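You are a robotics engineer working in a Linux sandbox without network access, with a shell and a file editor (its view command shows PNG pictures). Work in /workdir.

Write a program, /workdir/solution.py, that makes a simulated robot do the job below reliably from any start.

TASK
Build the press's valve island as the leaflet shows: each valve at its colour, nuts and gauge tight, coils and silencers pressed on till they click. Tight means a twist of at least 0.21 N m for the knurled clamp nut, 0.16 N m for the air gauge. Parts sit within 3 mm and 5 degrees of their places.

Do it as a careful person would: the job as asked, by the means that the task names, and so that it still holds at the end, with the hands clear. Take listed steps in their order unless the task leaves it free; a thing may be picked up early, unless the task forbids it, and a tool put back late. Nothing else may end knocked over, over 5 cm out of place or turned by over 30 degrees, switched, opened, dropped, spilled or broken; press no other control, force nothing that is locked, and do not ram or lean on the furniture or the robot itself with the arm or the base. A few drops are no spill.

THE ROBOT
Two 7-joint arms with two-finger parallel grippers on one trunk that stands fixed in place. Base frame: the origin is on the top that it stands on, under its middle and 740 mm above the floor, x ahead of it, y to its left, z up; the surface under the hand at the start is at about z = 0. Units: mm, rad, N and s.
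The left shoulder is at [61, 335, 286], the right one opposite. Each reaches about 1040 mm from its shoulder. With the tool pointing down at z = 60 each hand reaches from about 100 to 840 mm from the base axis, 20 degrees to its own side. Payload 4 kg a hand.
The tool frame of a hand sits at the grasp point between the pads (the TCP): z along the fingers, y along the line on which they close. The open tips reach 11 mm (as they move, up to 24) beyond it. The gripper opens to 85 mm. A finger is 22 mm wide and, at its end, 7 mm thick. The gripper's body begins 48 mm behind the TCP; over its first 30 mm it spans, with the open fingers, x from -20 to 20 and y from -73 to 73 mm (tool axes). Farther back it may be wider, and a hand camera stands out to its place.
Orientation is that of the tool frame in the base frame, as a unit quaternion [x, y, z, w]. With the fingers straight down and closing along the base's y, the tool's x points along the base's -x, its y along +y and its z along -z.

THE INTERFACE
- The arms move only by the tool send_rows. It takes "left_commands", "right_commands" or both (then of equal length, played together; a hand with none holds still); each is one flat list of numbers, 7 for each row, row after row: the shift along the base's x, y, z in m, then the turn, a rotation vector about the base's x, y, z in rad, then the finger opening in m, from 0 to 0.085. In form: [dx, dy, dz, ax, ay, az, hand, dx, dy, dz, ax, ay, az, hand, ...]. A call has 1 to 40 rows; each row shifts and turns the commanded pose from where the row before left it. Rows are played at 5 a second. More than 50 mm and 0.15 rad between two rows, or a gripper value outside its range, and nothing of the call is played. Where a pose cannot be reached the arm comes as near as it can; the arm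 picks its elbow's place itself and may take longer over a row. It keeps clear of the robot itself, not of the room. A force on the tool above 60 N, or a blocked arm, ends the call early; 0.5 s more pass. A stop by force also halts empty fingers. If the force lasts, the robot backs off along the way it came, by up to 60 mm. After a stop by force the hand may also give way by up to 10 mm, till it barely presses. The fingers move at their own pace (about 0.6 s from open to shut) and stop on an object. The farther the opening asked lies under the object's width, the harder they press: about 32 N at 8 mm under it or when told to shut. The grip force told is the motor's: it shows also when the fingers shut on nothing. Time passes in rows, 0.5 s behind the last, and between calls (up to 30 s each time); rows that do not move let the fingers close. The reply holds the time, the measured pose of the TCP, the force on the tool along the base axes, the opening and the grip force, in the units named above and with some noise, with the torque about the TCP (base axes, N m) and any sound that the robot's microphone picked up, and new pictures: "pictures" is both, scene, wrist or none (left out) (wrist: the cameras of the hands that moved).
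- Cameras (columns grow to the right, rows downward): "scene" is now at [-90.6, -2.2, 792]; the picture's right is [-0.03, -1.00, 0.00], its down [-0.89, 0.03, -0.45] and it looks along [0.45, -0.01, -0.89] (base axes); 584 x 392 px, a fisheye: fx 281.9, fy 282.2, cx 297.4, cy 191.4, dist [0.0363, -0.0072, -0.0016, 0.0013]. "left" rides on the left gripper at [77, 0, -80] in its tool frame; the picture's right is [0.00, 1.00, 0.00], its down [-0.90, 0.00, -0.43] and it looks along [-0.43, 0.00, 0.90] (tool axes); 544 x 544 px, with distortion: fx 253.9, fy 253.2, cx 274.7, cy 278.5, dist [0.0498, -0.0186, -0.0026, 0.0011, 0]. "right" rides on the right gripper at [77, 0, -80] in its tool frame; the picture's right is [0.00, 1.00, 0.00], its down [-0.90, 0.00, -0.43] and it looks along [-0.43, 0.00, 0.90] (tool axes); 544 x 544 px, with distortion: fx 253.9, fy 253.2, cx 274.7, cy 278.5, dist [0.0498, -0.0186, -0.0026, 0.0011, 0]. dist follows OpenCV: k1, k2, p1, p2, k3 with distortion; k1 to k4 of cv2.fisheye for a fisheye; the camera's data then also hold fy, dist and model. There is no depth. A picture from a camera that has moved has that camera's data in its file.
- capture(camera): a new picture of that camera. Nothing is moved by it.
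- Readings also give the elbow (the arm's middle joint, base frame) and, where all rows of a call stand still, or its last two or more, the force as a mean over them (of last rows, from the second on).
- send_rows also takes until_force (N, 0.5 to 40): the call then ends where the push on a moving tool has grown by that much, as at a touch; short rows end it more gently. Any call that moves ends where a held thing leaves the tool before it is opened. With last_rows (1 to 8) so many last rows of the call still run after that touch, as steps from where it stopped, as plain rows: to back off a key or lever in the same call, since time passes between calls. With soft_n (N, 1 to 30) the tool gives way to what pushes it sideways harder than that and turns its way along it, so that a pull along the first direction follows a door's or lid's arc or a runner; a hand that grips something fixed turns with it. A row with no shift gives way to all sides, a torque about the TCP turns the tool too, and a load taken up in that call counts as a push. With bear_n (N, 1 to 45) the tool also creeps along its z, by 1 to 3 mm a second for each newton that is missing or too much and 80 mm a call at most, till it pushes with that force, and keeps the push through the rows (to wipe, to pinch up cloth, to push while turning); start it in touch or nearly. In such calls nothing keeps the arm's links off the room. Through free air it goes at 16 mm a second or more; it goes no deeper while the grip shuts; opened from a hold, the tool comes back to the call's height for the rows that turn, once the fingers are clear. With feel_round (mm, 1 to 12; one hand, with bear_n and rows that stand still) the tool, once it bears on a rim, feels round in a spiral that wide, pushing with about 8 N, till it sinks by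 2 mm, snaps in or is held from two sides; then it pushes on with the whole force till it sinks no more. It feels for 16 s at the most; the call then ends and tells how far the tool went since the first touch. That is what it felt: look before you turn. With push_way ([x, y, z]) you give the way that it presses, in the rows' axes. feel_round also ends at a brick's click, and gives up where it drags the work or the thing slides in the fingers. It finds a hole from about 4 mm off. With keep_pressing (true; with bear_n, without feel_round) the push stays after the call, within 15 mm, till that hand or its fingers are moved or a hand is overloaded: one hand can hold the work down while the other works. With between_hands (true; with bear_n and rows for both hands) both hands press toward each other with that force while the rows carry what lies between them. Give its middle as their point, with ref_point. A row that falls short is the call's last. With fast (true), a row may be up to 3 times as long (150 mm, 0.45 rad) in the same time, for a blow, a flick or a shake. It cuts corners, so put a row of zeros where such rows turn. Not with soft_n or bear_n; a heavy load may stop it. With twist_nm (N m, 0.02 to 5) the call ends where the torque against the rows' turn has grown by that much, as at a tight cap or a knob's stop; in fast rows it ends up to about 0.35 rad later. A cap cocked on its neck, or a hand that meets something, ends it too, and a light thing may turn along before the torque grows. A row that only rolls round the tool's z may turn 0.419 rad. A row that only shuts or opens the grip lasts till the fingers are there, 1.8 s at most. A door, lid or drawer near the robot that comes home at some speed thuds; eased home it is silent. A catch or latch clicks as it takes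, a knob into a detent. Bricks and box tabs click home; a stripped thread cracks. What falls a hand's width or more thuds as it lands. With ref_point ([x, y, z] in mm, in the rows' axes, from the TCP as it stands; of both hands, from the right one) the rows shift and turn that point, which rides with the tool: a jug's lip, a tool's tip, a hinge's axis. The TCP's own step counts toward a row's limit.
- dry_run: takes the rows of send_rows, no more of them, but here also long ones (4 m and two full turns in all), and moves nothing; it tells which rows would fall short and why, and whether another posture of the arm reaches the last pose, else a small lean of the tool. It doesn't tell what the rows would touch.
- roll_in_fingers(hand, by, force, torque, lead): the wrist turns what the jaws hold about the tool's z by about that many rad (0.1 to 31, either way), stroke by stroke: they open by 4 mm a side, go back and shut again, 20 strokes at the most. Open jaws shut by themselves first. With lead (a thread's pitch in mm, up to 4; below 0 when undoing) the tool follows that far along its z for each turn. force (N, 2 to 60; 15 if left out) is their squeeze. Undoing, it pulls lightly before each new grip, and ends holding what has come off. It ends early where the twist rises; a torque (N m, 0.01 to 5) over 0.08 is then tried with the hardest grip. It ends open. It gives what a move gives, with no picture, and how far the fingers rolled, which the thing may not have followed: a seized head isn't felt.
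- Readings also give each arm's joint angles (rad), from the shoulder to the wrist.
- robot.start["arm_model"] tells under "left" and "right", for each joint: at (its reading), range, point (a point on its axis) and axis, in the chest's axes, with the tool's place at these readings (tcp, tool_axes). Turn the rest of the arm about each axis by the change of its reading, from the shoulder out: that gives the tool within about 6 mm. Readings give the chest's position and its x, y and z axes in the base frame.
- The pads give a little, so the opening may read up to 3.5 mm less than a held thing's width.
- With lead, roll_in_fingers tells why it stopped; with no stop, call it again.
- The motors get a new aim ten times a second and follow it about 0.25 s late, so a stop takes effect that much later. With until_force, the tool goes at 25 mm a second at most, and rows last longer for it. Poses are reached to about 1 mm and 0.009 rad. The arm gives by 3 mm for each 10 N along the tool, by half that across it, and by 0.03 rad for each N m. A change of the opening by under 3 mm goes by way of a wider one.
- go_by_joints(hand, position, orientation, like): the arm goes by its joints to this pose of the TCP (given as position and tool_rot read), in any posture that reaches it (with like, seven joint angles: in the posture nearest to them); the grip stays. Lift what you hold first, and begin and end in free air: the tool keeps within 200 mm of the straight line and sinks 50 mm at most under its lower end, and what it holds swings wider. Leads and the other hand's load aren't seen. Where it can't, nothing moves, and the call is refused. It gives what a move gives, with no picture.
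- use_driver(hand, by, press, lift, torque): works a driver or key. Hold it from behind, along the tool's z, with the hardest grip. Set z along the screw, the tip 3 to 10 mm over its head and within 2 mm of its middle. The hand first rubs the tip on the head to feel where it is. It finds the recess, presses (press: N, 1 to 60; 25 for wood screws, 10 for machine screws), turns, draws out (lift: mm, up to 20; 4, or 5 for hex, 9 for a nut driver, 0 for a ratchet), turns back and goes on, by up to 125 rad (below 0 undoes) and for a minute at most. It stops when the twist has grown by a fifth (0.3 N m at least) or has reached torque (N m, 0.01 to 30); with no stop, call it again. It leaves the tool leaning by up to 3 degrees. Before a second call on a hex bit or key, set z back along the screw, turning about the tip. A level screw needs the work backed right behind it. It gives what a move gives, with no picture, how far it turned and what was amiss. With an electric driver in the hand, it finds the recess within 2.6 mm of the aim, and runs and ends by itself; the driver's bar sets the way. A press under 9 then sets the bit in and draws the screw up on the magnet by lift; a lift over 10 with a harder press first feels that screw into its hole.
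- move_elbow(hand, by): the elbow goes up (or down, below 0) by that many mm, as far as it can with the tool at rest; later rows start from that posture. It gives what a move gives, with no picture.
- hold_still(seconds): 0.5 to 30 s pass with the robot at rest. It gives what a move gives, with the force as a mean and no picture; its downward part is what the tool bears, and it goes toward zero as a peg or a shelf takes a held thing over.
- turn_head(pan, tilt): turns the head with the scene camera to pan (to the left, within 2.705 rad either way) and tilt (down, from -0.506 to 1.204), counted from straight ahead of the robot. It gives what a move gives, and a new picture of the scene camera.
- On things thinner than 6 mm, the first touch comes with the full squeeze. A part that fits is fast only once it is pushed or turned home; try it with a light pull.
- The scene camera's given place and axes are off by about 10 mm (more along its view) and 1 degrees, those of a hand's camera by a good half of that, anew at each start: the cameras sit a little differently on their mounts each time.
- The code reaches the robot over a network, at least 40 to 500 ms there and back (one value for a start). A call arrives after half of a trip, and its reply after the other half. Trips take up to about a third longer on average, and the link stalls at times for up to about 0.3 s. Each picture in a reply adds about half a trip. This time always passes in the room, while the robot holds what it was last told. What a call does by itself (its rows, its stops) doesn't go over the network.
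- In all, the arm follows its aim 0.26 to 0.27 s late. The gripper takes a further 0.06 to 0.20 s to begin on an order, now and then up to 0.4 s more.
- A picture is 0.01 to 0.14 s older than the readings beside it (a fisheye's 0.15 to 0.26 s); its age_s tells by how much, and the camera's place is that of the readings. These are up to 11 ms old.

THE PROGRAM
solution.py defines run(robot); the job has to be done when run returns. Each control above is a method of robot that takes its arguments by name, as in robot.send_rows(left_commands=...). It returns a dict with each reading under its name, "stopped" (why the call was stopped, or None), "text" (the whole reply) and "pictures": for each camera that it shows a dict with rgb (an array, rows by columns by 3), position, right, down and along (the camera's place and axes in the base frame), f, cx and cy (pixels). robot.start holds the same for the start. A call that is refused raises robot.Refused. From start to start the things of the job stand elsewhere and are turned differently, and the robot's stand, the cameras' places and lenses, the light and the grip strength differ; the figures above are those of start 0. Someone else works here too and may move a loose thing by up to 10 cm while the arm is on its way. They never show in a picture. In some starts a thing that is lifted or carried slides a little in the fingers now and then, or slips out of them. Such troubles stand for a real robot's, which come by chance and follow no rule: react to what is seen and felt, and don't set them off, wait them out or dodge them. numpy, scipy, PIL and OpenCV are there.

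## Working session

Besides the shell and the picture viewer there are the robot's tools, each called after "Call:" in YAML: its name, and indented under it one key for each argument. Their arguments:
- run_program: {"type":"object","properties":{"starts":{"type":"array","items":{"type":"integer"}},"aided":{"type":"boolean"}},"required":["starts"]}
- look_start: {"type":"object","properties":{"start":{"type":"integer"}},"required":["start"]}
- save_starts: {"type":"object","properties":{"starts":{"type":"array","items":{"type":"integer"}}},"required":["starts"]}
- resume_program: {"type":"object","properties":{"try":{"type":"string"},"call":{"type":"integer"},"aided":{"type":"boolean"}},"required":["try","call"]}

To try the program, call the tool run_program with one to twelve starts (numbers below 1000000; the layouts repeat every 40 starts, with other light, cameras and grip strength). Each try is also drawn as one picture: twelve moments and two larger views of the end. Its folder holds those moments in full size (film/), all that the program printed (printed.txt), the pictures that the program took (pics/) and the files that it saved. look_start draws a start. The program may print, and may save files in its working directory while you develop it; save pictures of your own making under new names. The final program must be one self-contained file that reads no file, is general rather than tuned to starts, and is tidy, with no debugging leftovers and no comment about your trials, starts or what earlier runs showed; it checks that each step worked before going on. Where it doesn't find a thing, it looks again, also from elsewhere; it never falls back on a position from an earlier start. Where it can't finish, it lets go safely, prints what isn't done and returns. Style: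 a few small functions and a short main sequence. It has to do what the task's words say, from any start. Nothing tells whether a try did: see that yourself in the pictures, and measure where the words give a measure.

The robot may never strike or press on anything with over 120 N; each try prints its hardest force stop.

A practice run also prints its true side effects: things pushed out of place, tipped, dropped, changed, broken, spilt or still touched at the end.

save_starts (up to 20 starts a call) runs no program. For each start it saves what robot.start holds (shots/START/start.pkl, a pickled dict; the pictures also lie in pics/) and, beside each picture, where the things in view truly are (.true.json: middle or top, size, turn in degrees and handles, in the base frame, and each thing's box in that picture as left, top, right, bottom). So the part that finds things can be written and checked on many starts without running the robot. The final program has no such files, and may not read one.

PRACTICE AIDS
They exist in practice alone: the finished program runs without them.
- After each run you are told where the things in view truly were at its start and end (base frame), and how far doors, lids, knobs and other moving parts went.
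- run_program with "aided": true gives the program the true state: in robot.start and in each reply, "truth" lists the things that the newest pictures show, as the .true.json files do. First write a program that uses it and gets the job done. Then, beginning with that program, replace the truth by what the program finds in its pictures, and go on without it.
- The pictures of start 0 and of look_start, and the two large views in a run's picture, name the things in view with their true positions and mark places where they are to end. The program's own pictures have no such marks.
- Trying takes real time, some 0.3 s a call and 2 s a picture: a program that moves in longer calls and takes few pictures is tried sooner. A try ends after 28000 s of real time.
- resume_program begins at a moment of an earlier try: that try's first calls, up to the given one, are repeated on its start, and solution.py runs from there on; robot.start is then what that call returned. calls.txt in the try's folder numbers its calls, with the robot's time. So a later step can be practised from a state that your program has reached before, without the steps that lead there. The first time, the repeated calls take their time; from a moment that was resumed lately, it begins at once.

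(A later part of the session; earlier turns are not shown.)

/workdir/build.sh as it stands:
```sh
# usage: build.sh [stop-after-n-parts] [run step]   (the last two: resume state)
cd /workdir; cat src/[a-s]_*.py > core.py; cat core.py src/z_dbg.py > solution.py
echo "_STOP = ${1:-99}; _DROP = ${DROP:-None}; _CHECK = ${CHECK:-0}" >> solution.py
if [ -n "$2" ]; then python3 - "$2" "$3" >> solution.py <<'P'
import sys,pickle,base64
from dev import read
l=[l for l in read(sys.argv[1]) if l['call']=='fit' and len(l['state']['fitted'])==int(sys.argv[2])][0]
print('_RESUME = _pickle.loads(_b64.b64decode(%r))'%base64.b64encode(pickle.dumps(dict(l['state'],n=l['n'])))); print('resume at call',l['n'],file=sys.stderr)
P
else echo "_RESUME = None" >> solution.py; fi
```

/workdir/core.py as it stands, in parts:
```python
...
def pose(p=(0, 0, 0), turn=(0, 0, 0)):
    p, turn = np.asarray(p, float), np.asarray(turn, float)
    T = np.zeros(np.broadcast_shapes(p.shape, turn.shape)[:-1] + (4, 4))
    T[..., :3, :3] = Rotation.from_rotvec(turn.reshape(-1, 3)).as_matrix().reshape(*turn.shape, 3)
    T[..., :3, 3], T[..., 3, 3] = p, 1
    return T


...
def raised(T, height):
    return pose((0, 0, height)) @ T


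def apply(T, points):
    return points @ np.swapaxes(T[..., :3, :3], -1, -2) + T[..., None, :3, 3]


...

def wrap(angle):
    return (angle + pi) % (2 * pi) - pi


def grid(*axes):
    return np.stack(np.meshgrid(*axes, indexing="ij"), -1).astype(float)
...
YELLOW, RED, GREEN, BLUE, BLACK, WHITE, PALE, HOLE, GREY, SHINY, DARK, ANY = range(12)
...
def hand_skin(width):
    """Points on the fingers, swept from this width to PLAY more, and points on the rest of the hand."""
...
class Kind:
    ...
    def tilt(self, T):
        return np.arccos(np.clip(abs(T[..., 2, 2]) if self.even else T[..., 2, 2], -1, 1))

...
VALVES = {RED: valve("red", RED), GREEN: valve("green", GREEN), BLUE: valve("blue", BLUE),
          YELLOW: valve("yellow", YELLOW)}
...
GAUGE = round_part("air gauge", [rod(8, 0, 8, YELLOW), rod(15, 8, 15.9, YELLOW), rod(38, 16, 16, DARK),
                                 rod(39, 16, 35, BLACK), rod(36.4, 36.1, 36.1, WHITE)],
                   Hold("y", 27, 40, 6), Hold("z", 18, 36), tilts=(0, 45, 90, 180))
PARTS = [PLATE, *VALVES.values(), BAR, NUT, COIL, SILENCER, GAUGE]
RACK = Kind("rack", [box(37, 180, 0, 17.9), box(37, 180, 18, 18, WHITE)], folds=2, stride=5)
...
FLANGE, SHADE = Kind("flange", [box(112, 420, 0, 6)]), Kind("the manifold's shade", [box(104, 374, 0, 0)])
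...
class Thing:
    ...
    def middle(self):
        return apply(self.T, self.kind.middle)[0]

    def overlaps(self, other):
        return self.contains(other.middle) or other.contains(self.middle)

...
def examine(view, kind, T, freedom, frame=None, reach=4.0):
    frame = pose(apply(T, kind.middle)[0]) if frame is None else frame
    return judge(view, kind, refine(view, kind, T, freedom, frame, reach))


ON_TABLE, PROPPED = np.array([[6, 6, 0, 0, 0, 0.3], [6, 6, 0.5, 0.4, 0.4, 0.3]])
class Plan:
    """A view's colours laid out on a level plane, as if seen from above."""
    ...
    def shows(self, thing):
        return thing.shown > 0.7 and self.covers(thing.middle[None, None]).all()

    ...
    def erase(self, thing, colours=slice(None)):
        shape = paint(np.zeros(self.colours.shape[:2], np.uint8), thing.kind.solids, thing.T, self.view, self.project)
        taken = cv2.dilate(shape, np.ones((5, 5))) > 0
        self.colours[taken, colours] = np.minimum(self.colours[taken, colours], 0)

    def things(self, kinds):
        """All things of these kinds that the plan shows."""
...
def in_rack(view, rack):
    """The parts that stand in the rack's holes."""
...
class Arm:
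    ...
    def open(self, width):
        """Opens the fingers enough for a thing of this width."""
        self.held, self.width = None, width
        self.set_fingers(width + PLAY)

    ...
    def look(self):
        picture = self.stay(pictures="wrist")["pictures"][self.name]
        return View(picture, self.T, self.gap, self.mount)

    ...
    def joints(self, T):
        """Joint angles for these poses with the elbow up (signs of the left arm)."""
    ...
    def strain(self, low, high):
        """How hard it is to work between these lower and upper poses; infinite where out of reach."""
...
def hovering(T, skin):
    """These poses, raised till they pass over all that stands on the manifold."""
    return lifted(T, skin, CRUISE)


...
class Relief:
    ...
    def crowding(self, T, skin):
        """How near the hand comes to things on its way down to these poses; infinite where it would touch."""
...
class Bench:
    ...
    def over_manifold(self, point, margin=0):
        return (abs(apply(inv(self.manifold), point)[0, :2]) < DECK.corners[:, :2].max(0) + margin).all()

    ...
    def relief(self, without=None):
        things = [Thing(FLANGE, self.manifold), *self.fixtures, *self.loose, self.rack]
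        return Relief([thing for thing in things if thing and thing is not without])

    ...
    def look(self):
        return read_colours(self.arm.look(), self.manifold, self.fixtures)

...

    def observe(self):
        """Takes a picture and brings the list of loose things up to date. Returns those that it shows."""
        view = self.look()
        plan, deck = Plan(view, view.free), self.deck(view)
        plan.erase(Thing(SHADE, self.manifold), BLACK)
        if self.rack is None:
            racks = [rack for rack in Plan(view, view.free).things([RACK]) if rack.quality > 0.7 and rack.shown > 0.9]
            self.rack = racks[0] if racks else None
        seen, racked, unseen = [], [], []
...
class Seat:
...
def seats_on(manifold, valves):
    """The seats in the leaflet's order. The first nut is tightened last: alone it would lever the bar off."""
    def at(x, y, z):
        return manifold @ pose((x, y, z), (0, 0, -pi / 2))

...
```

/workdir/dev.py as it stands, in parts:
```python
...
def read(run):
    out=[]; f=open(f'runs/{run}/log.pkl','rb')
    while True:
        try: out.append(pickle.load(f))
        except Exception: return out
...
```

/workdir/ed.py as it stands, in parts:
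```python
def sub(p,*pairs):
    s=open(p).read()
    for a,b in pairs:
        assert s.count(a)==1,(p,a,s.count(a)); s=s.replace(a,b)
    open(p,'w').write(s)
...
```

View /workdir/runs/026_start58/film.png

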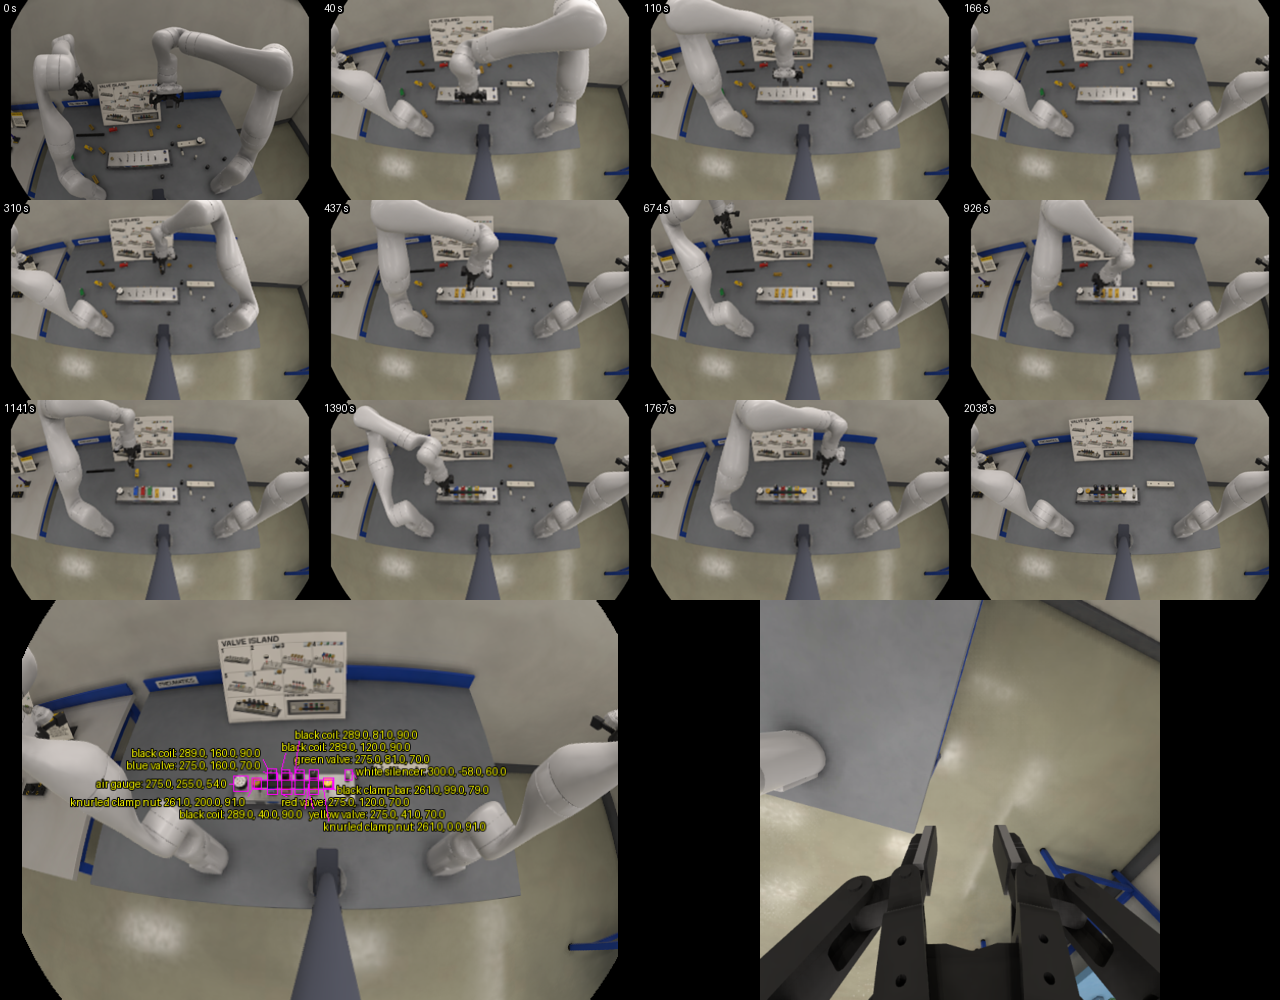

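```bash
cd /workdir && cp core.py /tmp/core_old.py && python3 - <<'P'
from ed import sub,cut
sub('src/a_geom.py',('''def wrap(angle):
    return (angle + pi) % (2 * pi) - pi


''',''))
s=open('src/g_bench.py').read(); i=s.index('    def observe(self):')
s=s[:i]+'''    def follow_rack(self, view):
        """Finds the rack, or corrects its pose."""
        if self.rack is None:
            racks = [rack for rack in Plan(view, view.free).things([RACK]) if rack.quality > 0.7 and rack.shown > 0.9]
            self.rack = racks[0] if racks else None
        if self.rack:
            rack = examine(view, RACK, self.rack.T, ON_TABLE / 3)
            self.rack = rack if rack.shown > 0.6 and rack.quality > 0.7 else self.rack

    def follow_loose(self, table, deck):
        """Of the things known so far, those that these plans show again, and those that they may be missing."""
        seen, unseen = [], []
        for old in self.loose:
            new = replace(examine(table.view, old.kind, old.T, ON_TABLE), certain=old.certain)
            under = table if apply(old.T, old.kind.corners)[:, 2].min() < 20 else deck
            if not under.shows(new) and min(new.quality, new.shown) < 0.8:
                unseen.append(old)
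            elif new.quality > 0.55 and not (self.rack and self.rack.overlaps(new)):
                seen.append(new)
            elif old.quality > 0.4 and new.gain > -200:
                old.quality /= 2
                unseen.append(old)
        return seen, unseen

    def observe(self):
        """Takes a picture and brings the list of loose things up to date. Returns those that it shows."""
        view = self.look()
        table, deck, racked = Plan(view, view.free), self.deck(view), []
        table.erase(Thing(SHADE, self.manifold), BLACK)
        self.follow_rack(view)
        if self.rack:
            table.erase(self.rack)
            racked = [part for part in in_rack(view, self.rack) if table.shows(part)]
        seen, unseen = self.follow_loose(table, deck)
        for thing in seen + racked:
            if thing in racked or thing.certain or norm((thing.middle - self.arm.T[:3, 3])[:2]) > 60:
                table.erase(thing)
        on_deck = [thing for thing in deck.things(self.missing) if self.over_manifold(thing.middle)]
        seen += filter(self.credible, table.things(PARTS) + on_deck)
        self.loose = []
        for thing in racked + sorted(seen + unseen, key=lambda thing: -thing.merit):
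            if not any(map(thing.overlaps, self.loose)):
                self.loose.append(thing)
        return [thing for thing in self.loose if thing not in unseen]
'''
open('src/g_bench.py','w').write(s)
P
cat > t57.py <<'P'
from rv import *
for run in ('020_start12','020_start6','020_start27'):
    L=[l for l in read(run) if l['call']!='fit' and l['r'].get('pictures') and 'observe' in l['stack']]
    for l in L[:10]:
        b,v=at(run,l['n']); b.missing=[S.COIL]; print([(t.kind.name,t.middle.round().tolist(),round(float(t.quality),2)) for t in b.observe()],len(b.loose),b.rack and b.rack.middle)
P
python3 t57.py > o3.txt; sh build.sh; python3 t57.py > o4.txt; cmp o3.txt o4.txt && wc -l o3.txt; tail -2 solution.py; rm -rf src_028; cp -r src src_028
```

```text
30 o3.txt
_STOP = 99; _DROP = None; _CHECK = 0
_RESUME = None
```

Call:
run_program:
  starts: [80,81,82,83,86,87,91,92,93,96,97,99]

```text
start 80: the program ran to its end; ended at 2904 s after 820 calls; force stops 0; side effects: none; picture: runs/028_start80/film.png
truly, at the start (base frame, mm): throttle plate middle [263.0, 316.0, 6.0], turned -120.0 degrees; blue valve middle [598.0, 169.0, 24.0], turned 31.0 degrees; throttle plate middle [69.0, 162.0, 6.0], turned 31.0 degrees; red valve middle [396.0, 25.0, 24.0], turned -24.0 degrees; throttle plate middle [339.0, 332.0, 6.0], turned 149.0 degrees; green valve middle [338.0, 171.0, 24.0], turned -129.0 degrees; throttle plate middle [239.0, 401.0, 6.0], turned 44.0 degrees; yellow valve middle [413.0, 184.0, 24.0], turned 170.0 degrees; black clamp bar middle [474.0, 216.0, 5.0], turned -92.0 degrees; black coil middle [234.0, -362.0, 16.0], turned 75.0 degrees; black coil middle [251.0, -415.0, 16.0], turned -66.0 degrees; knurled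 clamp nut middle [447.0, -262.0, 7.0], turned 178.0 degrees; white silencer middle [388.0, -366.0, 24.0], turned 134.0 degrees; knurled clamp nut middle [458.0, -322.0, 7.0], turned 167.0 degrees; white silencer middle [304.0, -479.0, 24.0], turned -115.0 degrees; air gauge middle [355.0, -485.0, 28.0], turned -90.0 degrees
truly, at the end (base frame, mm): blue valve middle [275.0, -40.0, 70.0], turned -90.0 degrees; red valve middle [276.0, -80.0, 70.0], turned -91.0 degrees; throttle plate middle [275.0, -119.0, 40.0], turned 90.0 degrees; green valve middle [275.0, -120.0, 70.0], turned -90.0 degrees; throttle plate middle [276.0, -160.0, 40.0], turned -90.0 degrees; yellow valve middle [275.0, -160.0, 70.0], turned -90.0 degrees; black clamp bar middle [261.0, -100.0, 79.0], turned -90.0 degrees; black coil middle [289.0, -40.0, 90.0], turned 135.0 degrees; black coil middle [356.0, -415.0, 29.0], turned -112.0 degrees; black coil middle [289.0, -120.0, 90.0], turned -62.0 degrees; black coil middle [290.0, -80.0, 90.0], turned 167.0 degrees; knurled clamp nut middle [261.0, 0.0, 91.0], turned -88.0 degrees; white silencer middle [388.0, -366.0, 24.0], turned 134.0 degrees; knurled clamp nut middle [261.0, -200.0, 91.0], turned 168.0 degrees; white silencer middle [304.0, -479.0, 24.0], turned -115.0 degrees; air gauge middle [275.0, 55.0, 54.0], turned 36.0 degrees
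^^^^^^
RuntimeError: dev: step too slow

15 fitted ['6:#170 it slipped out of the fingers', '6:#183 no hand can get there', '6:#184 there is no clear way', '6:#185 there is no clear way', '6:#186 there is no clear way', '6:#187 there is no clear way', '12:#404 it slipped out of the fingers', '12:#413 it does not sit right', '15:#621 there is none to be seen', '15:#679 there is none to be seen', '15:#739 there is none to be seen', '15:#792 there is none to be seen']
sim 2904 s, real 2725 s, cpu 166 s, calls 820

start 81: the program ran to its end; ended at 1410 s after 383 calls; force stops 0; side effects: none; picture: runs/028_start81/film.png
truly, at the start (base frame, mm): throttle plate middle [390.0, -24.0, 6.0], turned -60.0 degrees; blue valve middle [287.0, 355.0, 24.0], turned 155.0 degrees; throttle plate middle [443.0, 137.0, 6.0], turned -111.0 degrees; red valve middle [415.0, 276.0, 24.0], turned -87.0 degrees; throttle plate middle [115.0, 148.0, 6.0], turned -65.0 degrees; green valve middle [287.0, 494.0, 24.0], turned 54.0 degrees; throttle plate middle [388.0, 460.0, 6.0], turned 146.0 degrees; yellow valve middle [379.0, 391.0, 24.0], turned -102.0 degrees; black clamp bar middle [577.0, 353.0, 5.0], turned 29.0 degrees; black coil middle [380.0, -84.0, 16.0], turned 158.0 degrees; black coil middle [230.0, -214.0, 16.0], turned -138.0 degrees; black coil middle [403.0, -202.0, 16.0], turned 33.0 degrees; black coil middle [204.0, -393.0, 16.0], turned 77.0 degrees; knurled clamp nut middle [491.0, -153.0, 7.0], turned 71.0 degrees; white silencer middle [468.0, -12.0, 24.0], turned 31.0 degrees; knurled clamp nut middle [460.0, -237.0, 7.0], turned -108.0 degrees
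truly, at the end (base frame, mm): blue valve middle [275.0, 110.0, 70.0], turned -91.0 degrees; red valve middle [275.0, 71.0, 70.0], turned -90.0 degrees; green valve middle [275.0, 30.0, 70.0], turned -90.0 degrees; throttle plate middle [275.0, -9.0, 40.0], turned 90.0 degrees; yellow valve middle [275.0, -10.0, 70.0], turned -90.0 degrees; black clamp bar middle [261.0, 50.0, 79.0], turned -90.0 degrees; black coil middle [289.0, 110.0, 90.0], turned 83.0 degrees; black coil middle [289.0, 71.0, 90.0], turned -92.0 degrees; black coil middle [289.0, 30.0, 90.0], turned -12.0 degrees; black coil middle [289.0, -10.0, 90.0], turned -28.0 degrees; knurled clamp nut middle [261.0, 150.0, 91.0], turned -161.0 degrees; white silencer middle [300.0, -108.0, 60.0], turned 1.0 degrees; knurled clamp nut middle [261.0, -50.0, 91.0], turned -141.0 degrees; white silencer middle [250.0, -108.0, 60.0], turned -58.0 degrees; air gauge middle [275.0, 205.0, 54.0], turned -151.0 degrees
The valve island is built.
18 fitted []
sim 1410 s, real 1493 s, cpu 65 s, calls 383

start 82: the program ran to its end; ended at 1520 s after 415 calls; force stops 0; side effects: none; picture: runs/028_start82/film.png
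truly, at the start (base frame, mm): throttle plate middle [480.0, 518.0, 6.0], turned -75.0 degrees; blue valve middle [345.0, 360.0, 24.0], turned -173.0 degrees; throttle plate middle [457.0, 40.0, 6.0], turned 77.0 degrees; red valve middle [432.0, 147.0, 24.0], turned 163.0 degrees; throttle plate middle [546.0, 195.0, 6.0], turned -55.0 degrees; green valve middle [368.0, 439.0, 24.0], turned -96.0 degrees; throttle plate middle [193.0, 400.0, 6.0], turned -81.0 degrees; yellow valve middle [397.0, 230.0, 24.0], turned 156.0 degrees; black clamp bar middle [295.0, 506.0, 5.0], turned 86.0 degrees; black coil middle [142.0, -208.0, 16.0], turned 39.0 degrees; black coil middle [208.0, -297.0, 16.0], turned 111.0 degrees; black coil middle [203.0, -375.0, 16.0], turned 94.0 degrees; black coil middle [258.0, -462.0, 16.0], turned 8.0 degrees; knurled clamp nut middle [475.0, -84.0, 7.0], turned -35.0 degrees; white silencer middle [355.0, -176.0, 8.0], turned 106.0 degrees; knurled clamp nut middle [566.0, -326.0, 7.0], turned -161.0 degrees
truly, at the end (base frame, mm): throttle plate middle [275.0, 20.0, 40.0], turned -90.0 degrees; blue valve middle [275.0, 60.0, 70.0], turned -90.0 degrees; red valve middle [275.0, 20.0, 70.0], turned -90.0 degrees; throttle plate middle [276.0, -20.0, 40.0], turned -90.0 degrees; green valve middle [275.0, -20.0, 70.0], turned -89.0 degrees; throttle plate middle [275.0, -60.0, 40.0], turned -90.0 degrees; yellow valve middle [275.0, -61.0, 70.0], turned -90.0 degrees; black clamp bar middle [262.0, 0.0, 79.0], turned -90.0 degrees; black coil middle [289.0, 20.0, 90.0], turned 84.0 degrees; black coil middle [289.0, 60.0, 90.0], turned -144.0 degrees; black coil middle [289.0, -20.0, 90.0], turned -27.0 degrees; black coil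 middle [289.0, -61.0, 90.0], turned 84.0 degrees; knurled clamp nut middle [261.0, 100.0, 91.0], turned 69.0 degrees; white silencer middle [250.0, -158.0, 60.0], turned -135.0 degrees; knurled clamp nut middle [261.0, -100.0, 91.0], turned -28.0 degrees; white silencer middle [300.0, -158.0, 60.0], turned -75.0 degrees
The valve island is built.
18 fitted ['5:#155 it slipped out of the fingers', '11:#284 it does not sit right']
sim 1520 s, real 1550 s, cpu 60 s, calls 415

start 83: the program ran to its end; ended at 1450 s after 425 calls; force stops 0; side effects: none; picture: runs/028_start83/film.png
truly, at the start (base frame, mm): throttle plate middle [403.0, -64.0, 6.0], turned 122.0 degrees; blue valve middle [280.0, 292.0, 24.0], turned 94.0 degrees; throttle plate middle [341.0, 392.0, 6.0], turned -172.0 degrees; red valve middle [374.0, 254.0, 24.0], turned 87.0 degrees; throttle plate middle [93.0, 204.0, 6.0], turned -171.0 degrees; green valve middle [407.0, 401.0, 24.0], turned 28.0 degrees; throttle plate middle [299.0, 495.0, 6.0], turned -168.0 degrees; yellow valve middle [397.0, 311.0, 24.0], turned 115.0 degrees; black clamp bar middle [544.0, 341.0, 5.0], turned 123.0 degrees; black coil middle [185.0, -257.0, 16.0], turned 80.0 degrees; black coil middle [232.0, -351.0, 16.0], turned -108.0 degrees; black coil middle [310.0, -388.0, 16.0], turned 8.0 degrees; black coil middle [260.0, -403.0, 16.0], turned -35.0 degrees; knurled clamp nut middle [389.0, -124.0, 7.0], turned -27.0 degrees; white silencer middle [449.0, -253.0, 24.0], turned -33.0 degrees; knurled clamp nut middle [525.0, -365.0, 7.0], turned -52.0 degrees
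truly, at the end (base frame, mm): throttle plate middle [275.0, 60.0, 40.0], turned 90.0 degrees; blue valve middle [276.0, 60.0, 70.0], turned -90.0 degrees; throttle plate middle [276.0, -20.0, 40.0], turned 90.0 degrees; red valve middle [275.0, 20.0, 70.0], turned -90.0 degrees; throttle plate middle [276.0, 21.0, 40.0], turned 90.0 degrees; green valve middle [275.0, -20.0, 70.0], turned -89.0 degrees; yellow valve middle [276.0, -59.0, 70.0], turned -90.0 degrees; black clamp bar middle [262.0, 0.0, 79.0], turned 90.0 degrees; black coil middle [290.0, 60.0, 90.0], turned 169.0 degrees; black coil middle [289.0, 20.0, 90.0], turned -93.0 degrees; black coil middle [290.0, -59.0, 90.0], turned 68.0 degrees; black coil middle [289.0, -20.0, 90.0], turned -49.0 degrees; knurled clamp nut middle [261.0, 100.0, 91.0], turned -34.0 degrees; white silencer middle [250.0, -158.0, 60.0], turned 28.0 degrees; knurled clamp nut middle [261.0, -100.0, 91.0], turned -76.0 degrees; white silencer middle [300.0, -158.0, 60.0], turned -18.0 degrees
The valve island is built.
18 fitted ['11:#293 it does not sit right', '15:#366 no hand can get there']
sim 1450 s, real 1509 s, cpu 66 s, calls 425

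start 86: the program ran to its end; ended at 1434 s after 417 calls; force stops 0; side effects: none; picture: runs/028_start86/film.png
truly, at the start (base frame, mm): throttle plate middle [329.0, 217.0, 6.0], turned 0.0 degrees; blue valve middle [399.0, 487.0, 24.0], turned 86.0 degrees; throttle plate middle [544.0, 343.0, 6.0], turned 93.0 degrees; red valve middle [240.0, 321.0, 24.0], turned -148.0 degrees; throttle plate middle [396.0, 40.0, 6.0], turned 167.0 degrees; green valve middle [391.0, 602.0, 24.0], turned 110.0 degrees; throttle plate middle [349.0, 396.0, 6.0], turned -20.0 degrees; yellow valve middle [315.0, 321.0, 24.0], turned -92.0 degrees; black clamp bar middle [408.0, 344.0, 5.0], turned -88.0 degrees; black coil middle [113.0, -79.0, 16.0], turned 175.0 degrees; black coil middle [169.0, -181.0, 16.0], turned -112.0 degrees; black coil middle [252.0, -281.0, 16.0], turned -76.0 degrees; black coil middle [218.0, -374.0, 16.0], turned 154.0 degrees; knurled clamp nut middle [403.0, -126.0, 7.0], turned -38.0 degrees; white silencer middle [380.0, -245.0, 24.0], turned 78.0 degrees; knurled clamp nut middle [344.0, -136.0, 7.0], turned -4.0 degrees
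truly, at the end (base frame, mm): blue valve middle [225.0, 110.0, 70.0], turned -90.0 degrees; throttle plate middle [225.0, 30.0, 40.0], turned 90.0 degrees; red valve middle [225.0, 70.0, 70.0], turned -91.0 degrees; throttle plate middle [224.0, 70.0, 40.0], turned 90.0 degrees; green valve middle [225.0, 30.0, 70.0], turned -90.0 degrees; throttle plate middle [224.0, -10.0, 40.0], turned -90.0 degrees; yellow valve middle [224.0, -10.0, 70.0], turned -90.0 degrees; black clamp bar middle [211.0, 50.0, 79.0], turned -90.0 degrees; black coil middle [239.0, 70.0, 90.0], turned 174.0 degrees; black coil middle [239.0, 30.0, 90.0], turned -68.0 degrees; black coil middle [239.0, 110.0, 90.0], turned 104.0 degrees; black coil middle [238.0, -10.0, 90.0], turned 49.0 degrees; knurled clamp nut middle [211.0, -50.0, 91.0], turned -162.0 degrees; white silencer middle [250.0, -108.0, 60.0], turned 107.0 degrees; knurled clamp nut middle [211.0, 150.0, 91.0], turned 104.0 degrees; white silencer middle [200.0, -108.0, 60.0], turned 90.0 degrees
The valve island is built.
18 fitted ['17:#383 no hand can get there']
sim 1434 s, real 1463 s, cpu 66 s, calls 417

start 87: the program ran to its end; ended at 1415 s after 400 calls; force stops 0; side effects: none; picture: runs/028_start87/film.png
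truly, at the start (base frame, mm): throttle plate middle [180.0, 253.0, 6.0], turned -110.0 degrees; blue valve middle [411.0, 373.0, 24.0], turned -91.0 degrees; throttle plate middle [425.0, 521.0, 6.0], turned 52.0 degrees; red valve middle [474.0, 169.0, 24.0], turned -24.0 degrees; throttle plate middle [288.0, 295.0, 6.0], turned 8.0 degrees; green valve middle [281.0, 380.0, 24.0], turned 51.0 degrees; throttle plate middle [587.0, 339.0, 6.0], turned -62.0 degrees; yellow valve middle [368.0, 274.0, 24.0], turned -77.0 degrees; black clamp bar middle [442.0, 26.0, 5.0], turned 49.0 degrees; black coil middle [177.0, -232.0, 16.0], turned 61.0 degrees; black coil middle [276.0, -247.0, 16.0], turned 68.0 degrees; black coil middle [189.0, -352.0, 16.0], turned -171.0 degrees; knurled clamp nut middle [413.0, -213.0, 7.0], turned 45.0 degrees; white silencer middle [381.0, -145.0, 24.0], turned 44.0 degrees; knurled clamp nut middle [608.0, -322.0, 7.0], turned 157.0 degrees; white silencer middle [525.0, -267.0, 24.0], turned 168.0 degrees
truly, at the end (base frame, mm): blue valve middle [275.0, 61.0, 70.0], turned -90.0 degrees; red valve middle [275.0, 21.0, 70.0], turned -90.0 degrees; green valve middle [276.0, -20.0, 70.0], turned -90.0 degrees; yellow valve middle [275.0, -60.0, 70.0], turned -90.0 degrees; black clamp bar middle [261.0, 1.0, 79.0], turned 90.0 degrees; black coil middle [289.0, 61.0, 90.0], turned 151.0 degrees; black coil middle [289.0, 21.0, 90.0], turned 158.0 degrees; black coil middle [289.0, -60.0, 90.0], turned 159.0 degrees; black coil middle [290.0, -20.0, 90.0], turned 144.0 degrees; knurled clamp nut middle [261.0, 100.0, 91.0], turned 27.0 degrees; white silencer middle [300.0, -158.0, 60.0], turned 44.0 degrees; knurled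 clamp nut middle [261.0, -100.0, 91.0], turned -138.0 degrees; white silencer middle [250.0, -158.0, 60.0], turned -87.0 degrees; air gauge middle [275.0, 155.0, 54.0], turned -22.0 degrees
The valve island is built.
18 fitted ['5:#146 it slipped out of the fingers']
sim 1415 s, real 1525 s, cpu 64 s, calls 400

start 91: the program ran to its end; ended at 1654 s after 445 calls; force stops 0; side effects: none; picture: runs/028_start91/film.png
truly, at the start (base frame, mm): throttle plate middle [190.0, 301.0, 6.0], turned 22.0 degrees; blue valve middle [515.0, 431.0, 24.0], turned 17.0 degrees; throttle plate middle [427.0, 358.0, 6.0], turned -79.0 degrees; red valve middle [289.0, 341.0, 24.0], turned -122.0 degrees; throttle plate middle [367.0, 180.0, 6.0], turned -65.0 degrees; green valve middle [297.0, 536.0, 24.0], turned 91.0 degrees; throttle plate middle [265.0, 410.0, 6.0], turned 173.0 degrees; yellow valve middle [498.0, 270.0, 24.0], turned -110.0 degrees; black clamp bar middle [466.0, 120.0, 5.0], turned 109.0 degrees; black coil middle [281.0, -195.0, 16.0], turned -93.0 degrees; black coil middle [131.0, -271.0, 16.0], turned 154.0 degrees; black coil middle [276.0, -246.0, 16.0], turned -125.0 degrees; black coil middle [159.0, -336.0, 16.0], turned -7.0 degrees; knurled clamp nut middle [485.0, -135.0, 7.0], turned 34.0 degrees; white silencer middle [366.0, -170.0, 24.0], turned -83.0 degrees; knurled clamp nut middle [473.0, -311.0, 7.0], turned -83.0 degrees
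truly, at the end (base frame, mm): blue valve middle [275.0, 111.0, 70.0], turned -90.0 degrees; red valve middle [275.0, 70.0, 70.0], turned -89.0 degrees; green valve middle [275.0, 30.0, 70.0], turned -89.0 degrees; throttle plate middle [276.0, -9.0, 40.0], turned 90.0 degrees; yellow valve middle [275.0, -10.0, 70.0], turned -90.0 degrees; black clamp bar middle [261.0, 51.0, 79.0], turned 90.0 degrees; black coil middle [289.0, 111.0, 90.0], turned -3.0 degrees; black coil middle [289.0, 30.0, 90.0], turned -144.0 degrees; black coil middle [289.0, 71.0, 90.0], turned -80.0 degrees; black coil middle [289.0, -10.0, 90.0], turned -99.0 degrees; knurled clamp nut middle [261.0, 150.0, 91.0], turned -3.0 degrees; white silencer middle [300.0, -108.0, 60.0], turned -68.0 degrees; knurled clamp nut middle [261.0, -50.0, 91.0], turned -45.0 degrees; white silencer middle [250.0, -108.0, 60.0], turned -105.0 degrees; air gauge middle [275.0, 205.0, 54.0], turned 43.0 degrees
The valve island is built.
18 fitted ['0:#74 it does not sit right', '1:#88 the hand met something', '11:#285 it has turned in the fingers', '11:#322 it does not sit right']
sim 1654 s, real 1681 s, cpu 68 s, calls 445

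start 92: the program ran to its end; ended at 1577 s after 464 calls; force stops 0; side effects: none; picture: runs/028_start92/film.png
truly, at the start (base frame, mm): throttle plate middle [277.0, 342.0, 6.0], turned -35.0 degrees; blue valve middle [246.0, 412.0, 24.0], turned 54.0 degrees; throttle plate middle [118.0, 259.0, 6.0], turned 175.0 degrees; red valve middle [275.0, 242.0, 24.0], turned 88.0 degrees; throttle plate middle [157.0, 25.0, 6.0], turned 164.0 degrees; green valve middle [443.0, 480.0, 24.0], turned -154.0 degrees; throttle plate middle [409.0, 226.0, 6.0], turned 107.0 degrees; yellow valve middle [270.0, 282.0, 24.0], turned -87.0 degrees; black clamp bar middle [466.0, 263.0, 5.0], turned -90.0 degrees; black coil middle [279.0, -316.0, 16.0], turned -136.0 degrees; black coil middle [157.0, -358.0, 16.0], turned 168.0 degrees; black coil middle [231.0, -428.0, 16.0], turned -137.0 degrees; knurled clamp nut middle [393.0, -259.0, 7.0], turned -15.0 degrees; white silencer middle [452.0, -321.0, 24.0], turned 81.0 degrees; knurled clamp nut middle [445.0, -413.0, 7.0], turned 101.0 degrees; white silencer middle [293.0, -378.0, 24.0], turned 98.0 degrees
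truly, at the end (base frame, mm): blue valve middle [275.0, 10.0, 70.0], turned -91.0 degrees; throttle plate middle [275.0, -110.0, 40.0], turned -90.0 degrees; red valve middle [275.0, -30.0, 70.0], turned -90.0 degrees; green valve middle [275.0, -70.0, 70.0], turned -89.0 degrees; yellow valve middle [276.0, -110.0, 70.0], turned -90.0 degrees; black clamp bar middle [262.0, -49.0, 79.0], turned -90.0 degrees; black coil middle [289.0, -30.0, 90.0], turned 165.0 degrees; black coil middle [290.0, -110.0, 90.0], turned 108.0 degrees; black coil middle [289.0, -70.0, 90.0], turned 163.0 degrees; black coil middle [289.0, 10.0, 90.0], turned 94.0 degrees; knurled clamp nut middle [261.0, 50.0, 91.0], turned 24.0 degrees; white silencer middle [250.0, -208.0, 60.0], turned 67.0 degrees; knurled clamp nut middle [261.0, -150.0, 91.0], turned 179.0 degrees; white silencer middle [300.0, -208.0, 60.0], turned 113.0 degrees; air gauge middle [275.0, 105.0, 54.0], turned 175.0 degrees
The valve island is built.
18 fitted ['1:#79 it slipped out of the fingers', '2:#107 it slipped out of the fingers', '2:#119 it has been moved', '3:#150 no hand can get there', '7:#236 it slipped out of the fingers']
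sim 1577 s, real 1614 s, cpu 78 s, calls 464

start 93: the program ran to its end; ended at 1629 s after 471 calls; force stops 0; side effects: none; picture: runs/028_start93/film.png
truly, at the start (base frame, mm): throttle plate middle [195.0, 392.0, 6.0], turned -107.0 degrees; blue valve middle [220.0, 480.0, 24.0], turned -29.0 degrees; throttle plate middle [292.0, 590.0, 6.0], turned -58.0 degrees; red valve middle [278.0, 320.0, 24.0], turned 99.0 degrees; throttle plate middle [391.0, 120.0, 6.0], turned 55.0 degrees; green valve middle [179.0, 603.0, 24.0], turned 116.0 degrees; yellow valve middle [312.0, 392.0, 24.0], turned -36.0 degrees; black clamp bar middle [416.0, 390.0, 5.0], turned -111.0 degrees; black coil middle [200.0, -159.0, 16.0], turned 134.0 degrees; black coil middle [95.0, -153.0, 16.0], turned -112.0 degrees; black coil middle [112.0, -199.0, 16.0], turned -171.0 degrees; black coil middle [193.0, -272.0, 16.0], turned 53.0 degrees; knurled clamp nut middle [374.0, -82.0, 7.0], turned 61.0 degrees; white silencer middle [385.0, -176.0, 24.0], turned 124.0 degrees; knurled clamp nut middle [417.0, -301.0, 7.0], turned -101.0 degrees; white silencer middle [305.0, -220.0, 28.0], turned -90.0 degrees
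truly, at the end (base frame, mm): throttle plate middle [225.0, 80.0, 40.0], turned 90.0 degrees; blue valve middle [226.0, 161.0, 70.0], turned -90.0 degrees; throttle plate middle [225.0, 120.0, 40.0], turned -90.0 degrees; red valve middle [225.0, 120.0, 70.0], turned -90.0 degrees; throttle plate middle [225.0, 160.0, 40.0], turned 89.0 degrees; green valve middle [225.0, 80.0, 70.0], turned -90.0 degrees; throttle plate middle [225.0, 40.0, 40.0], turned -91.0 degrees; yellow valve middle [224.0, 41.0, 70.0], turned -90.0 degrees; black clamp bar middle [212.0, 101.0, 79.0], turned -90.0 degrees; black coil middle [240.0, 160.0, 90.0], turned 89.0 degrees; black coil middle [238.0, 41.0, 90.0], turned -52.0 degrees; black coil middle [239.0, 80.0, 90.0], turned -81.0 degrees; black coil middle [239.0, 120.0, 90.0], turned 38.0 degrees; knurled clamp nut middle [211.0, 200.0, 91.0], turned 63.0 degrees; white silencer middle [250.0, -58.0, 60.0], turned 110.0 degrees; knurled clamp nut middle [211.0, 0.0, 91.0], turned -49.0 degrees
The valve island is built.
18 fitted ['2:#98 the hand does not get there', '2:#111 no hand can get there', '4:#169 no hand can get there', '10:#322 it does not sit right']
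sim 1629 s, real 1649 s, cpu 76 s, calls 471

start 96: the program ran to its end; ended at 1611 s after 455 calls; force stops 0; side effects: none; picture: runs/028_start96/film.png
truly, at the start (base frame, mm): throttle plate middle [409.0, -25.0, 6.0], turned 53.0 degrees; blue valve middle [226.0, 339.0, 24.0], turned -65.0 degrees; throttle plate middle [484.0, 290.0, 6.0], turned 116.0 degrees; red valve middle [345.0, 181.0, 24.0], turned -111.0 degrees; throttle plate middle [246.0, 246.0, 6.0], turned -14.0 degrees; green valve middle [176.0, 416.0, 24.0], turned -164.0 degrees; throttle plate middle [56.0, 130.0, 6.0], turned 177.0 degrees; yellow valve middle [371.0, 257.0, 24.0], turned -60.0 degrees; black clamp bar middle [421.0, 416.0, 5.0], turned -174.0 degrees; black coil middle [164.0, -314.0, 16.0], turned 159.0 degrees; black coil middle [242.0, -332.0, 16.0], turned -56.0 degrees; black coil middle [210.0, -449.0, 16.0], turned 46.0 degrees; black coil middle [198.0, -373.0, 16.0], turned 85.0 degrees; knurled clamp nut middle [406.0, -305.0, 7.0], turned -162.0 degrees; white silencer middle [357.0, -278.0, 24.0], turned 15.0 degrees; knurled clamp nut middle [371.0, -359.0, 7.0], turned 59.0 degrees
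truly, at the end (base frame, mm): blue valve middle [225.0, 10.0, 70.0], turned -90.0 degrees; red valve middle [225.0, -30.0, 70.0], turned -89.0 degrees; green valve middle [226.0, -70.0, 70.0], turned -89.0 degrees; throttle plate middle [225.0, -109.0, 40.0], turned -90.0 degrees; yellow valve middle [225.0, -110.0, 70.0], turned -90.0 degrees; black clamp bar middle [211.0, -50.0, 79.0], turned 90.0 degrees; black coil middle [240.0, -69.0, 90.0], turned 115.0 degrees; black coil middle [239.0, 10.0, 90.0], turned 19.0 degrees; black coil middle [239.0, -110.0, 90.0], turned 167.0 degrees; black coil middle [239.0, -30.0, 90.0], turned -95.0 degrees; knurled clamp nut middle [211.0, -150.0, 91.0], turned -148.0 degrees; white silencer middle [250.0, -208.0, 60.0], turned -30.0 degrees; knurled clamp nut middle [211.0, 50.0, 91.0], turned -170.0 degrees; white silencer middle [200.0, -208.0, 60.0], turned -89.0 degrees; air gauge middle [225.0, 105.0, 54.0], turned -84.0 degrees
The valve island is built.
18 fitted ['2:#98 it has been moved', '7:#200 no hand can get there', '13:#352 no hand can get there']
sim 1611 s, real 1676 s, cpu 67 s, calls 455

start 97: the program ran to its end; ended at 1735 s after 463 calls; force stops 0; side effects: none; picture: runs/028_start97/film.png
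truly, at the start (base frame, mm): throttle plate middle [539.0, 502.0, 6.0], turned 45.0 degrees; blue valve middle [378.0, 444.0, 24.0], turned -27.0 degrees; throttle plate middle [383.0, 127.0, 6.0], turned 3.0 degrees; red valve middle [424.0, 239.0, 24.0], turned 178.0 degrees; throttle plate middle [142.0, 47.0, 6.0], turned -50.0 degrees; green valve middle [502.0, 373.0, 24.0], turned 100.0 degrees; throttle plate middle [169.0, 352.0, 6.0], turned -147.0 degrees; yellow valve middle [417.0, 322.0, 24.0], turned -149.0 degrees; black clamp bar middle [304.0, 411.0, 5.0], turned -85.0 degrees; black coil middle [376.0, -160.0, 16.0], turned 76.0 degrees; black coil middle [113.0, -260.0, 16.0], turned 65.0 degrees; black coil middle [77.0, -161.0, 16.0], turned 101.0 degrees; black coil middle [319.0, -418.0, 16.0], turned -121.0 degrees; knurled clamp nut middle [544.0, -183.0, 7.0], turned 46.0 degrees; white silencer middle [400.0, -210.0, 8.0], turned 86.0 degrees; knurled clamp nut middle [483.0, -206.0, 7.0], turned 151.0 degrees
truly, at the end (base frame, mm): blue valve middle [276.0, 110.0, 70.0], turned -90.0 degrees; red valve middle [275.0, 70.0, 70.0], turned -90.0 degrees; green valve middle [274.0, 30.0, 70.0], turned -90.0 degrees; throttle plate middle [275.0, -9.0, 40.0], turned -90.0 degrees; yellow valve middle [275.0, -10.0, 70.0], turned -90.0 degrees; black clamp bar middle [261.0, 49.0, 79.0], turned -90.0 degrees; black coil middle [290.0, 110.0, 90.0], turned 32.0 degrees; black coil middle [289.0, -10.0, 90.0], turned -9.0 degrees; black coil middle [288.0, 30.0, 90.0], turned 101.0 degrees; black coil middle [289.0, 70.0, 90.0], turned 29.0 degrees; knurled clamp nut middle [261.0, -50.0, 91.0], turned 80.0 degrees; white silencer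 middle [250.0, -108.0, 60.0], turned -105.0 degrees; knurled clamp nut middle [261.0, 150.0, 91.0], turned 147.0 degrees; white silencer middle [300.0, -108.0, 60.0], turned -75.0 degrees; air gauge middle [275.0, 205.0, 54.0], turned -154.0 degrees
The valve island is built.
18 fitted ['0:#74 it does not sit right', '2:#108 no hand can get there', '4:#155 no hand can get there', '4:#159 it slipped out of the fingers', '4:#171 no hand can get there', '15:#401 the robot refused: it found no way there']
sim 1735 s, real 1780 s, cpu 79 s, calls 459

start 99: the program ran to its end; ended at 252 s after 74 calls; force stops 0; side effects: none; picture: runs/028_start99/film.png
truly, at the start (base frame, mm): throttle plate middle [362.0, 148.0, 6.0], turned -137.0 degrees; throttle plate middle [345.0, 290.0, 6.0], turned -69.0 degrees; red valve middle [343.0, 376.0, 24.0], turned 35.0 degrees; throttle plate middle [68.0, 612.0, 6.0], turned 77.0 degrees; green valve middle [99.0, 681.0, 24.0], turned -169.0 degrees; throttle plate middle [200.0, 688.0, 6.0], turned -92.0 degrees; yellow valve middle [305.0, 524.0, 24.0], turned -125.0 degrees; black clamp bar middle [441.0, 531.0, 5.0], turned 63.0 degrees; black coil middle [193.0, -83.0, 16.0], turned -15.0 degrees; black coil middle [100.0, -173.0, 16.0], turned -116.0 degrees; black coil middle [214.0, -203.0, 16.0], turned 74.0 degrees; black coil middle [230.0, -286.0, 16.0], turned 58.0 degrees; knurled clamp nut middle [381.0, 9.0, 7.0], turned -177.0 degrees; white silencer middle [341.0, 80.0, 24.0], turned -109.0 degrees; knurled clamp nut middle [457.0, -109.0, 7.0], turned 90.0 degrees; white silencer middle [342.0, -134.0, 24.0], turned 138.0 degrees
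truly, at the end (base frame, mm): throttle plate middle [362.0, 148.0, 6.0], turned -137.0 degrees; blue valve middle [145.0, 542.0, 24.0], turned -140.0 degrees; throttle plate middle [345.0, 290.0, 6.0], turned -69.0 degrees; red valve middle [343.0, 376.0, 24.0], turned 35.0 degrees; throttle plate middle [68.0, 612.0, 6.0], turned 77.0 degrees; green valve middle [99.0, 681.0, 24.0], turned -169.0 degrees; yellow valve middle [305.0, 524.0, 24.0], turned -125.0 degrees; black clamp bar middle [441.0, 531.0, 5.0], turned 63.0 degrees; black coil middle [193.0, -83.0, 16.0], turned -15.0 degrees; black coil middle [100.0, -173.0, 16.0], turned -116.0 degrees; black coil middle [214.0, -203.0, 16.0], turned 74.0 degrees; black coil middle [230.0, -286.0, 16.0], turned 58.0 degrees; knurled clamp nut middle [381.0, 9.0, 7.0], turned -177.0 degrees; knurled clamp nut middle [457.0, -109.0, 7.0], turned 90.0 degrees; air gauge middle [225.0, 355.0, 57.0], turned 45.0 degrees
Stopped: the air gauge: no hand can get there. Not fitted: air gauge, throttle plate, throttle plate, throttle plate, throttle plate, blue valve, red valve, green valve, yellow valve, clamp bar, clamp nut, clamp nut, clamp nut, coil, coil, coil, coil, silencer, silencer
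0 fitted ['0:#73 it does not sit right', '0:#73 no hand can get there', '0:#73 no hand can get there', '0:#73 no hand can get there', '0:#73 no hand can get there', '0:#73 no hand can get there', '0:#73 no hand can get there', '0:#73 no hand can get there', '0:#73 no hand can get there', '0:#73 no hand can get there', '0:#73 no hand can get there', '0:#73 no hand can get there']
sim 251 s, real 308 s, cpu 22 s, calls 74
```

```bash
cd /workdir; awk '/^FIT/{on=($2==0)} on' runs/028_start99/log.txt | grep -E "FIT|TROUBLE|plan|REFUSED|held|onseat|exam|seen" | cut -c1-260 | head -14; cat t38.py pf.py; python3 - <<'P'
from rv import *
b,v=at('028_start99',73)
print([(t.kind.name,t.middle.round().tolist(),round(float(t.quality),2),round(np.degrees(t.kind.tilt(t.T)))) for t in b.loose])
seat=S.seats_on(b.manifold,list(S.VALVES.values()))[0]; hold=S.GAUGE.holds[0]; T=S.raised(seat.T,3)
goals=(T@S.GAUGE.twins[:,None]@hold.grasps[hold.straight]).reshape(-1,4,4); skin=S.hand_skin(40)
print('crowd',b.relief().crowding(goals,skin).min())
for a in b.arms:
    H=S.hovering(goals,skin); print(a.name,a.strain(goals,H).min(),a.joints(goals[0]).round(2).tolist(),a.joints(H[0]).round(2).tolist())
P
grep -A45 "FIT 0" runs/021_start19/log.txt | grep -E "screw|plan|swing" | cut -c1-200
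```

```text
FIT 0 air gauge call 50 t 189
 plan air gauge (305.5 -184.5 10.0 y-0 t0) q0.91 left w 40 (303.9 -187.2 56.2 y-120 t-15)
 seen gauge 305,-184 t0 q0.95; coil 213,-202 t0 q0.96; coil 192,-82 t0 q1.00; silencer 341,-133 t0 q0.92
 plan air gauge (305.0 -184.6 10.0 y-0 t0) q0.95 left w 40 (303.5 -187.4 56.2 y-120 t-15)
 exam (305.3 -184.4 10.0 y-0 t0) q0.98 moved [0.3, 0.2, 0.0]
 held (225.2 354.8 124.8 y135 t0) q0.98 in hand [4.2, -0.0, 28.1]
   #67 236s l insert.push_home n3 bear_=8 feel_=3 (227.2 355.9 85.1 y15 t-15) F[0, -1, 1] g39.9 gain, or is held from two sides; the commanded pose is now the measured one['the left tool went since the first touch: [-0.1, 0.0, -0.2]']
 held (224.2 355.1 38.7 y135 t0) q1.00 in hand [4.2, -0.1, 28.2]
 onseat [-0.1, 0.3, 3.2]
TROUBLE Failed it does not sit right
TROUBLE Failed no hand can get there
TROUBLE Failed no hand can get there
TROUBLE Failed no hand can get there
TROUBLE Failed no hand can get there
from rv import *
run=sys.argv[1]; ims=[]
for n in map(int,sys.argv[3:]):
    b,v=at(run,n); p=np.array(eval(sys.argv[2]),float)
    b.observe()
    near=[t for t in b.loose if np.linalg.norm(t.middle-p)<110]
    print(n,[(t.kind.name,t.middle.round().tolist(),round(float(np.degrees(t.kind.tilt(t.T)))),round(t.quality,2)) for t in near], b.manifold[:3,3].round())
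    ims.append(shot(v,p,r=130,sc=2,things=near,label=str(n)))
save('pics/m.png',mont(ims,3))
"pf.py RUN cols (x,y,z) r n... : pictures around a point"
from rv import *
run,cols,p,r=sys.argv[1],int(sys.argv[2]),eval(sys.argv[3]),int(sys.argv[4]); ims=[]
for n in map(int,sys.argv[5:]):
    b,v=at(run,n); ims.append(shot(v,p,r=r,sc=1500/cols/2/r,label=str(n)))
save('pics/m.png',mont(ims,cols))
[('clamp bar', [441.0, 532.0, 5.0], 0.93, 0), ('yellow valve', [306.0, 526.0, 24.0], 1.0, 0), ('throttle plate', [345.0, 291.0, 6.0], 1.0, 0), ('throttle plate', [67.0, 613.0, 6.0], 0.95, 0), ('green valve', [99.0, 683.0, 24.0], 0.98, 0), ('throttle plate', [363.0, 149.0, 6.0], 1.0, 0), ('red valve', [343.0, 378.0, 24.0], 0.9, 0), ('blue valve', [144.0, 543.0, 24.0], 0.96, 0), ('throttle plate', [200.0, 689.0, 6.0], 1.0, 0), ('coil', [214.0, -203.0, 16.0], 0.96, 0), ('coil', [193.0, -82.0, 16.0], 1.0, 0), ('clamp nut', [458.0, -109.0, 7.0], 1.0, 0), ('coil', [231.0, -287.0, 16.0], 1.0, 0), ('clamp nut', [382.0, 9.0, 7.0], 1.0, 0), ('silencer', [341.0, 81.0, 24.0], 0.97, 0), ('silencer', [342.0, -134.0, 24.0], 0.92, 0), ('coil', [100.0, -173.0, 16.0], 1.0, 0)]
crowd 0.0
left inf [-0.15, 0.22, 0.0, 2.68, -0.0, 0.24, -1.42] [-0.15, -0.06, -0.0, 2.54, -0.0, 0.65, -1.42]
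right 0.8487895129564336 [-1.33, 1.21, 0.0, 0.5, -0.0, 1.43, -0.24] [-1.33, 1.19, 0.0, 0.33, -0.0, 1.62, -0.24]
 plan air gauge (305.4 -184.8 10.0 y-0 t0) q0.85 left w 40 (303.8 -187.5 56.2 y-120 t-15)
   #53 215s l travel.swing n0  (303.4 -187.5 150.2 y-120 t-15) F[0, 1, 0] g50.2 q[1.3, 0.9, 0.0, 1.0, 0.2, 1.4, 0.8] 
 plan air gauge (305.4 -184.8 10.0 y-0 t0) q0.85 left w 40 (303.8 -187.5 56.2 y-120 t-15)
   #56 225s l travel.swing n0  (351.3 -211.6 147.8 y150 t-0) F[0, 0, 0] g85.1 q[1.1, 0.9, -0.1, 1.0, 0.0, 1.2, 2.6] 
 plan air gauge (305.3 -184.6 10.0 y-0 t0) q0.94 left w 40 (302.6 -183.1 56.2 y150 t-15)
   #59 233s l travel.swing n0  (302.7 -182.4 149.8 y150 t-15) F[0, 0, 0] g50.4 q[1.2, 0.6, 0.0, 1.6, 0.2, 0.8, 2.3] 
   #64 246s l travel.swing n0  (397.2 167.3 172.2 y-98 t-5) F[0, 0, 0] g39.6 q[0.5, 0.3, -0.0, 1.9, 0.1, 0.9, 1.1] 
   #65 250s l travel.swing n0  (228.2 355.8 171.6 y15 t-15) F[0, -1, -1] g39.6 q[-0.1, 0.1, 0.1, 2.3, -0.0, 1.0, -0.0] 
   #76 274s l travel.swing n0  (175.6 649.9 339.7 y-19 t-0) F[1, 0, 0] g50.3 q[-1.1, 0.1, 0.1, 1.7, -0.0, 1.4, 1.6] 
   #78 278s r travel.swing n0  (480.4 -492.6 334.8 y28 t-0) F[0, 0, 0] g50.0 q[-0.4, 0.3, -0.0, 1.4, 0.0, 1.5, 0.9] 
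   #79 281s r travel.swing n0  (548.0 -74.6 302.2 y36 t-0) F[0, 0, 0] g50.0 q[0.5, 0.6, -0.0, 1.0, 0.0, 1.5, 0.2] 
   #80 284s r travel.swing n0  (208.3 285.4 246.4 y45 t-0) F[-1, 0, -1] g50.0 q[1.3, 0.9, -0.0, 0.7, 0.0, 1.6, -0.6] 
   #81 286s r travel.swing n0  (225.4 355.1 148.1 y45 t-0) F[0, 0, -1] g50.0 q[1.3, 1.2, -0.0, 0.3, 0.0, 1.6, -0.6] 
   #84 338s r screw_home.screw n0 by=10.0 force=15 torqu=0.22 lead=1.0 (224.3 354.8 81.4 y12 t-1) F[-1, 0, 0] g58.7 ['fingers rolled: 10.001', 'strokes: 5']
   #86 394s r screw_home.screw n0 by=10.0 force=15 torqu=0.22 lead=1.0 (224.6 354.8 81.8 y112 t-1) F[0, 0, 0] g59.5 the twist at the wrist rose to the torque asked for['fingers rolled: 8.57', 'strokes
```

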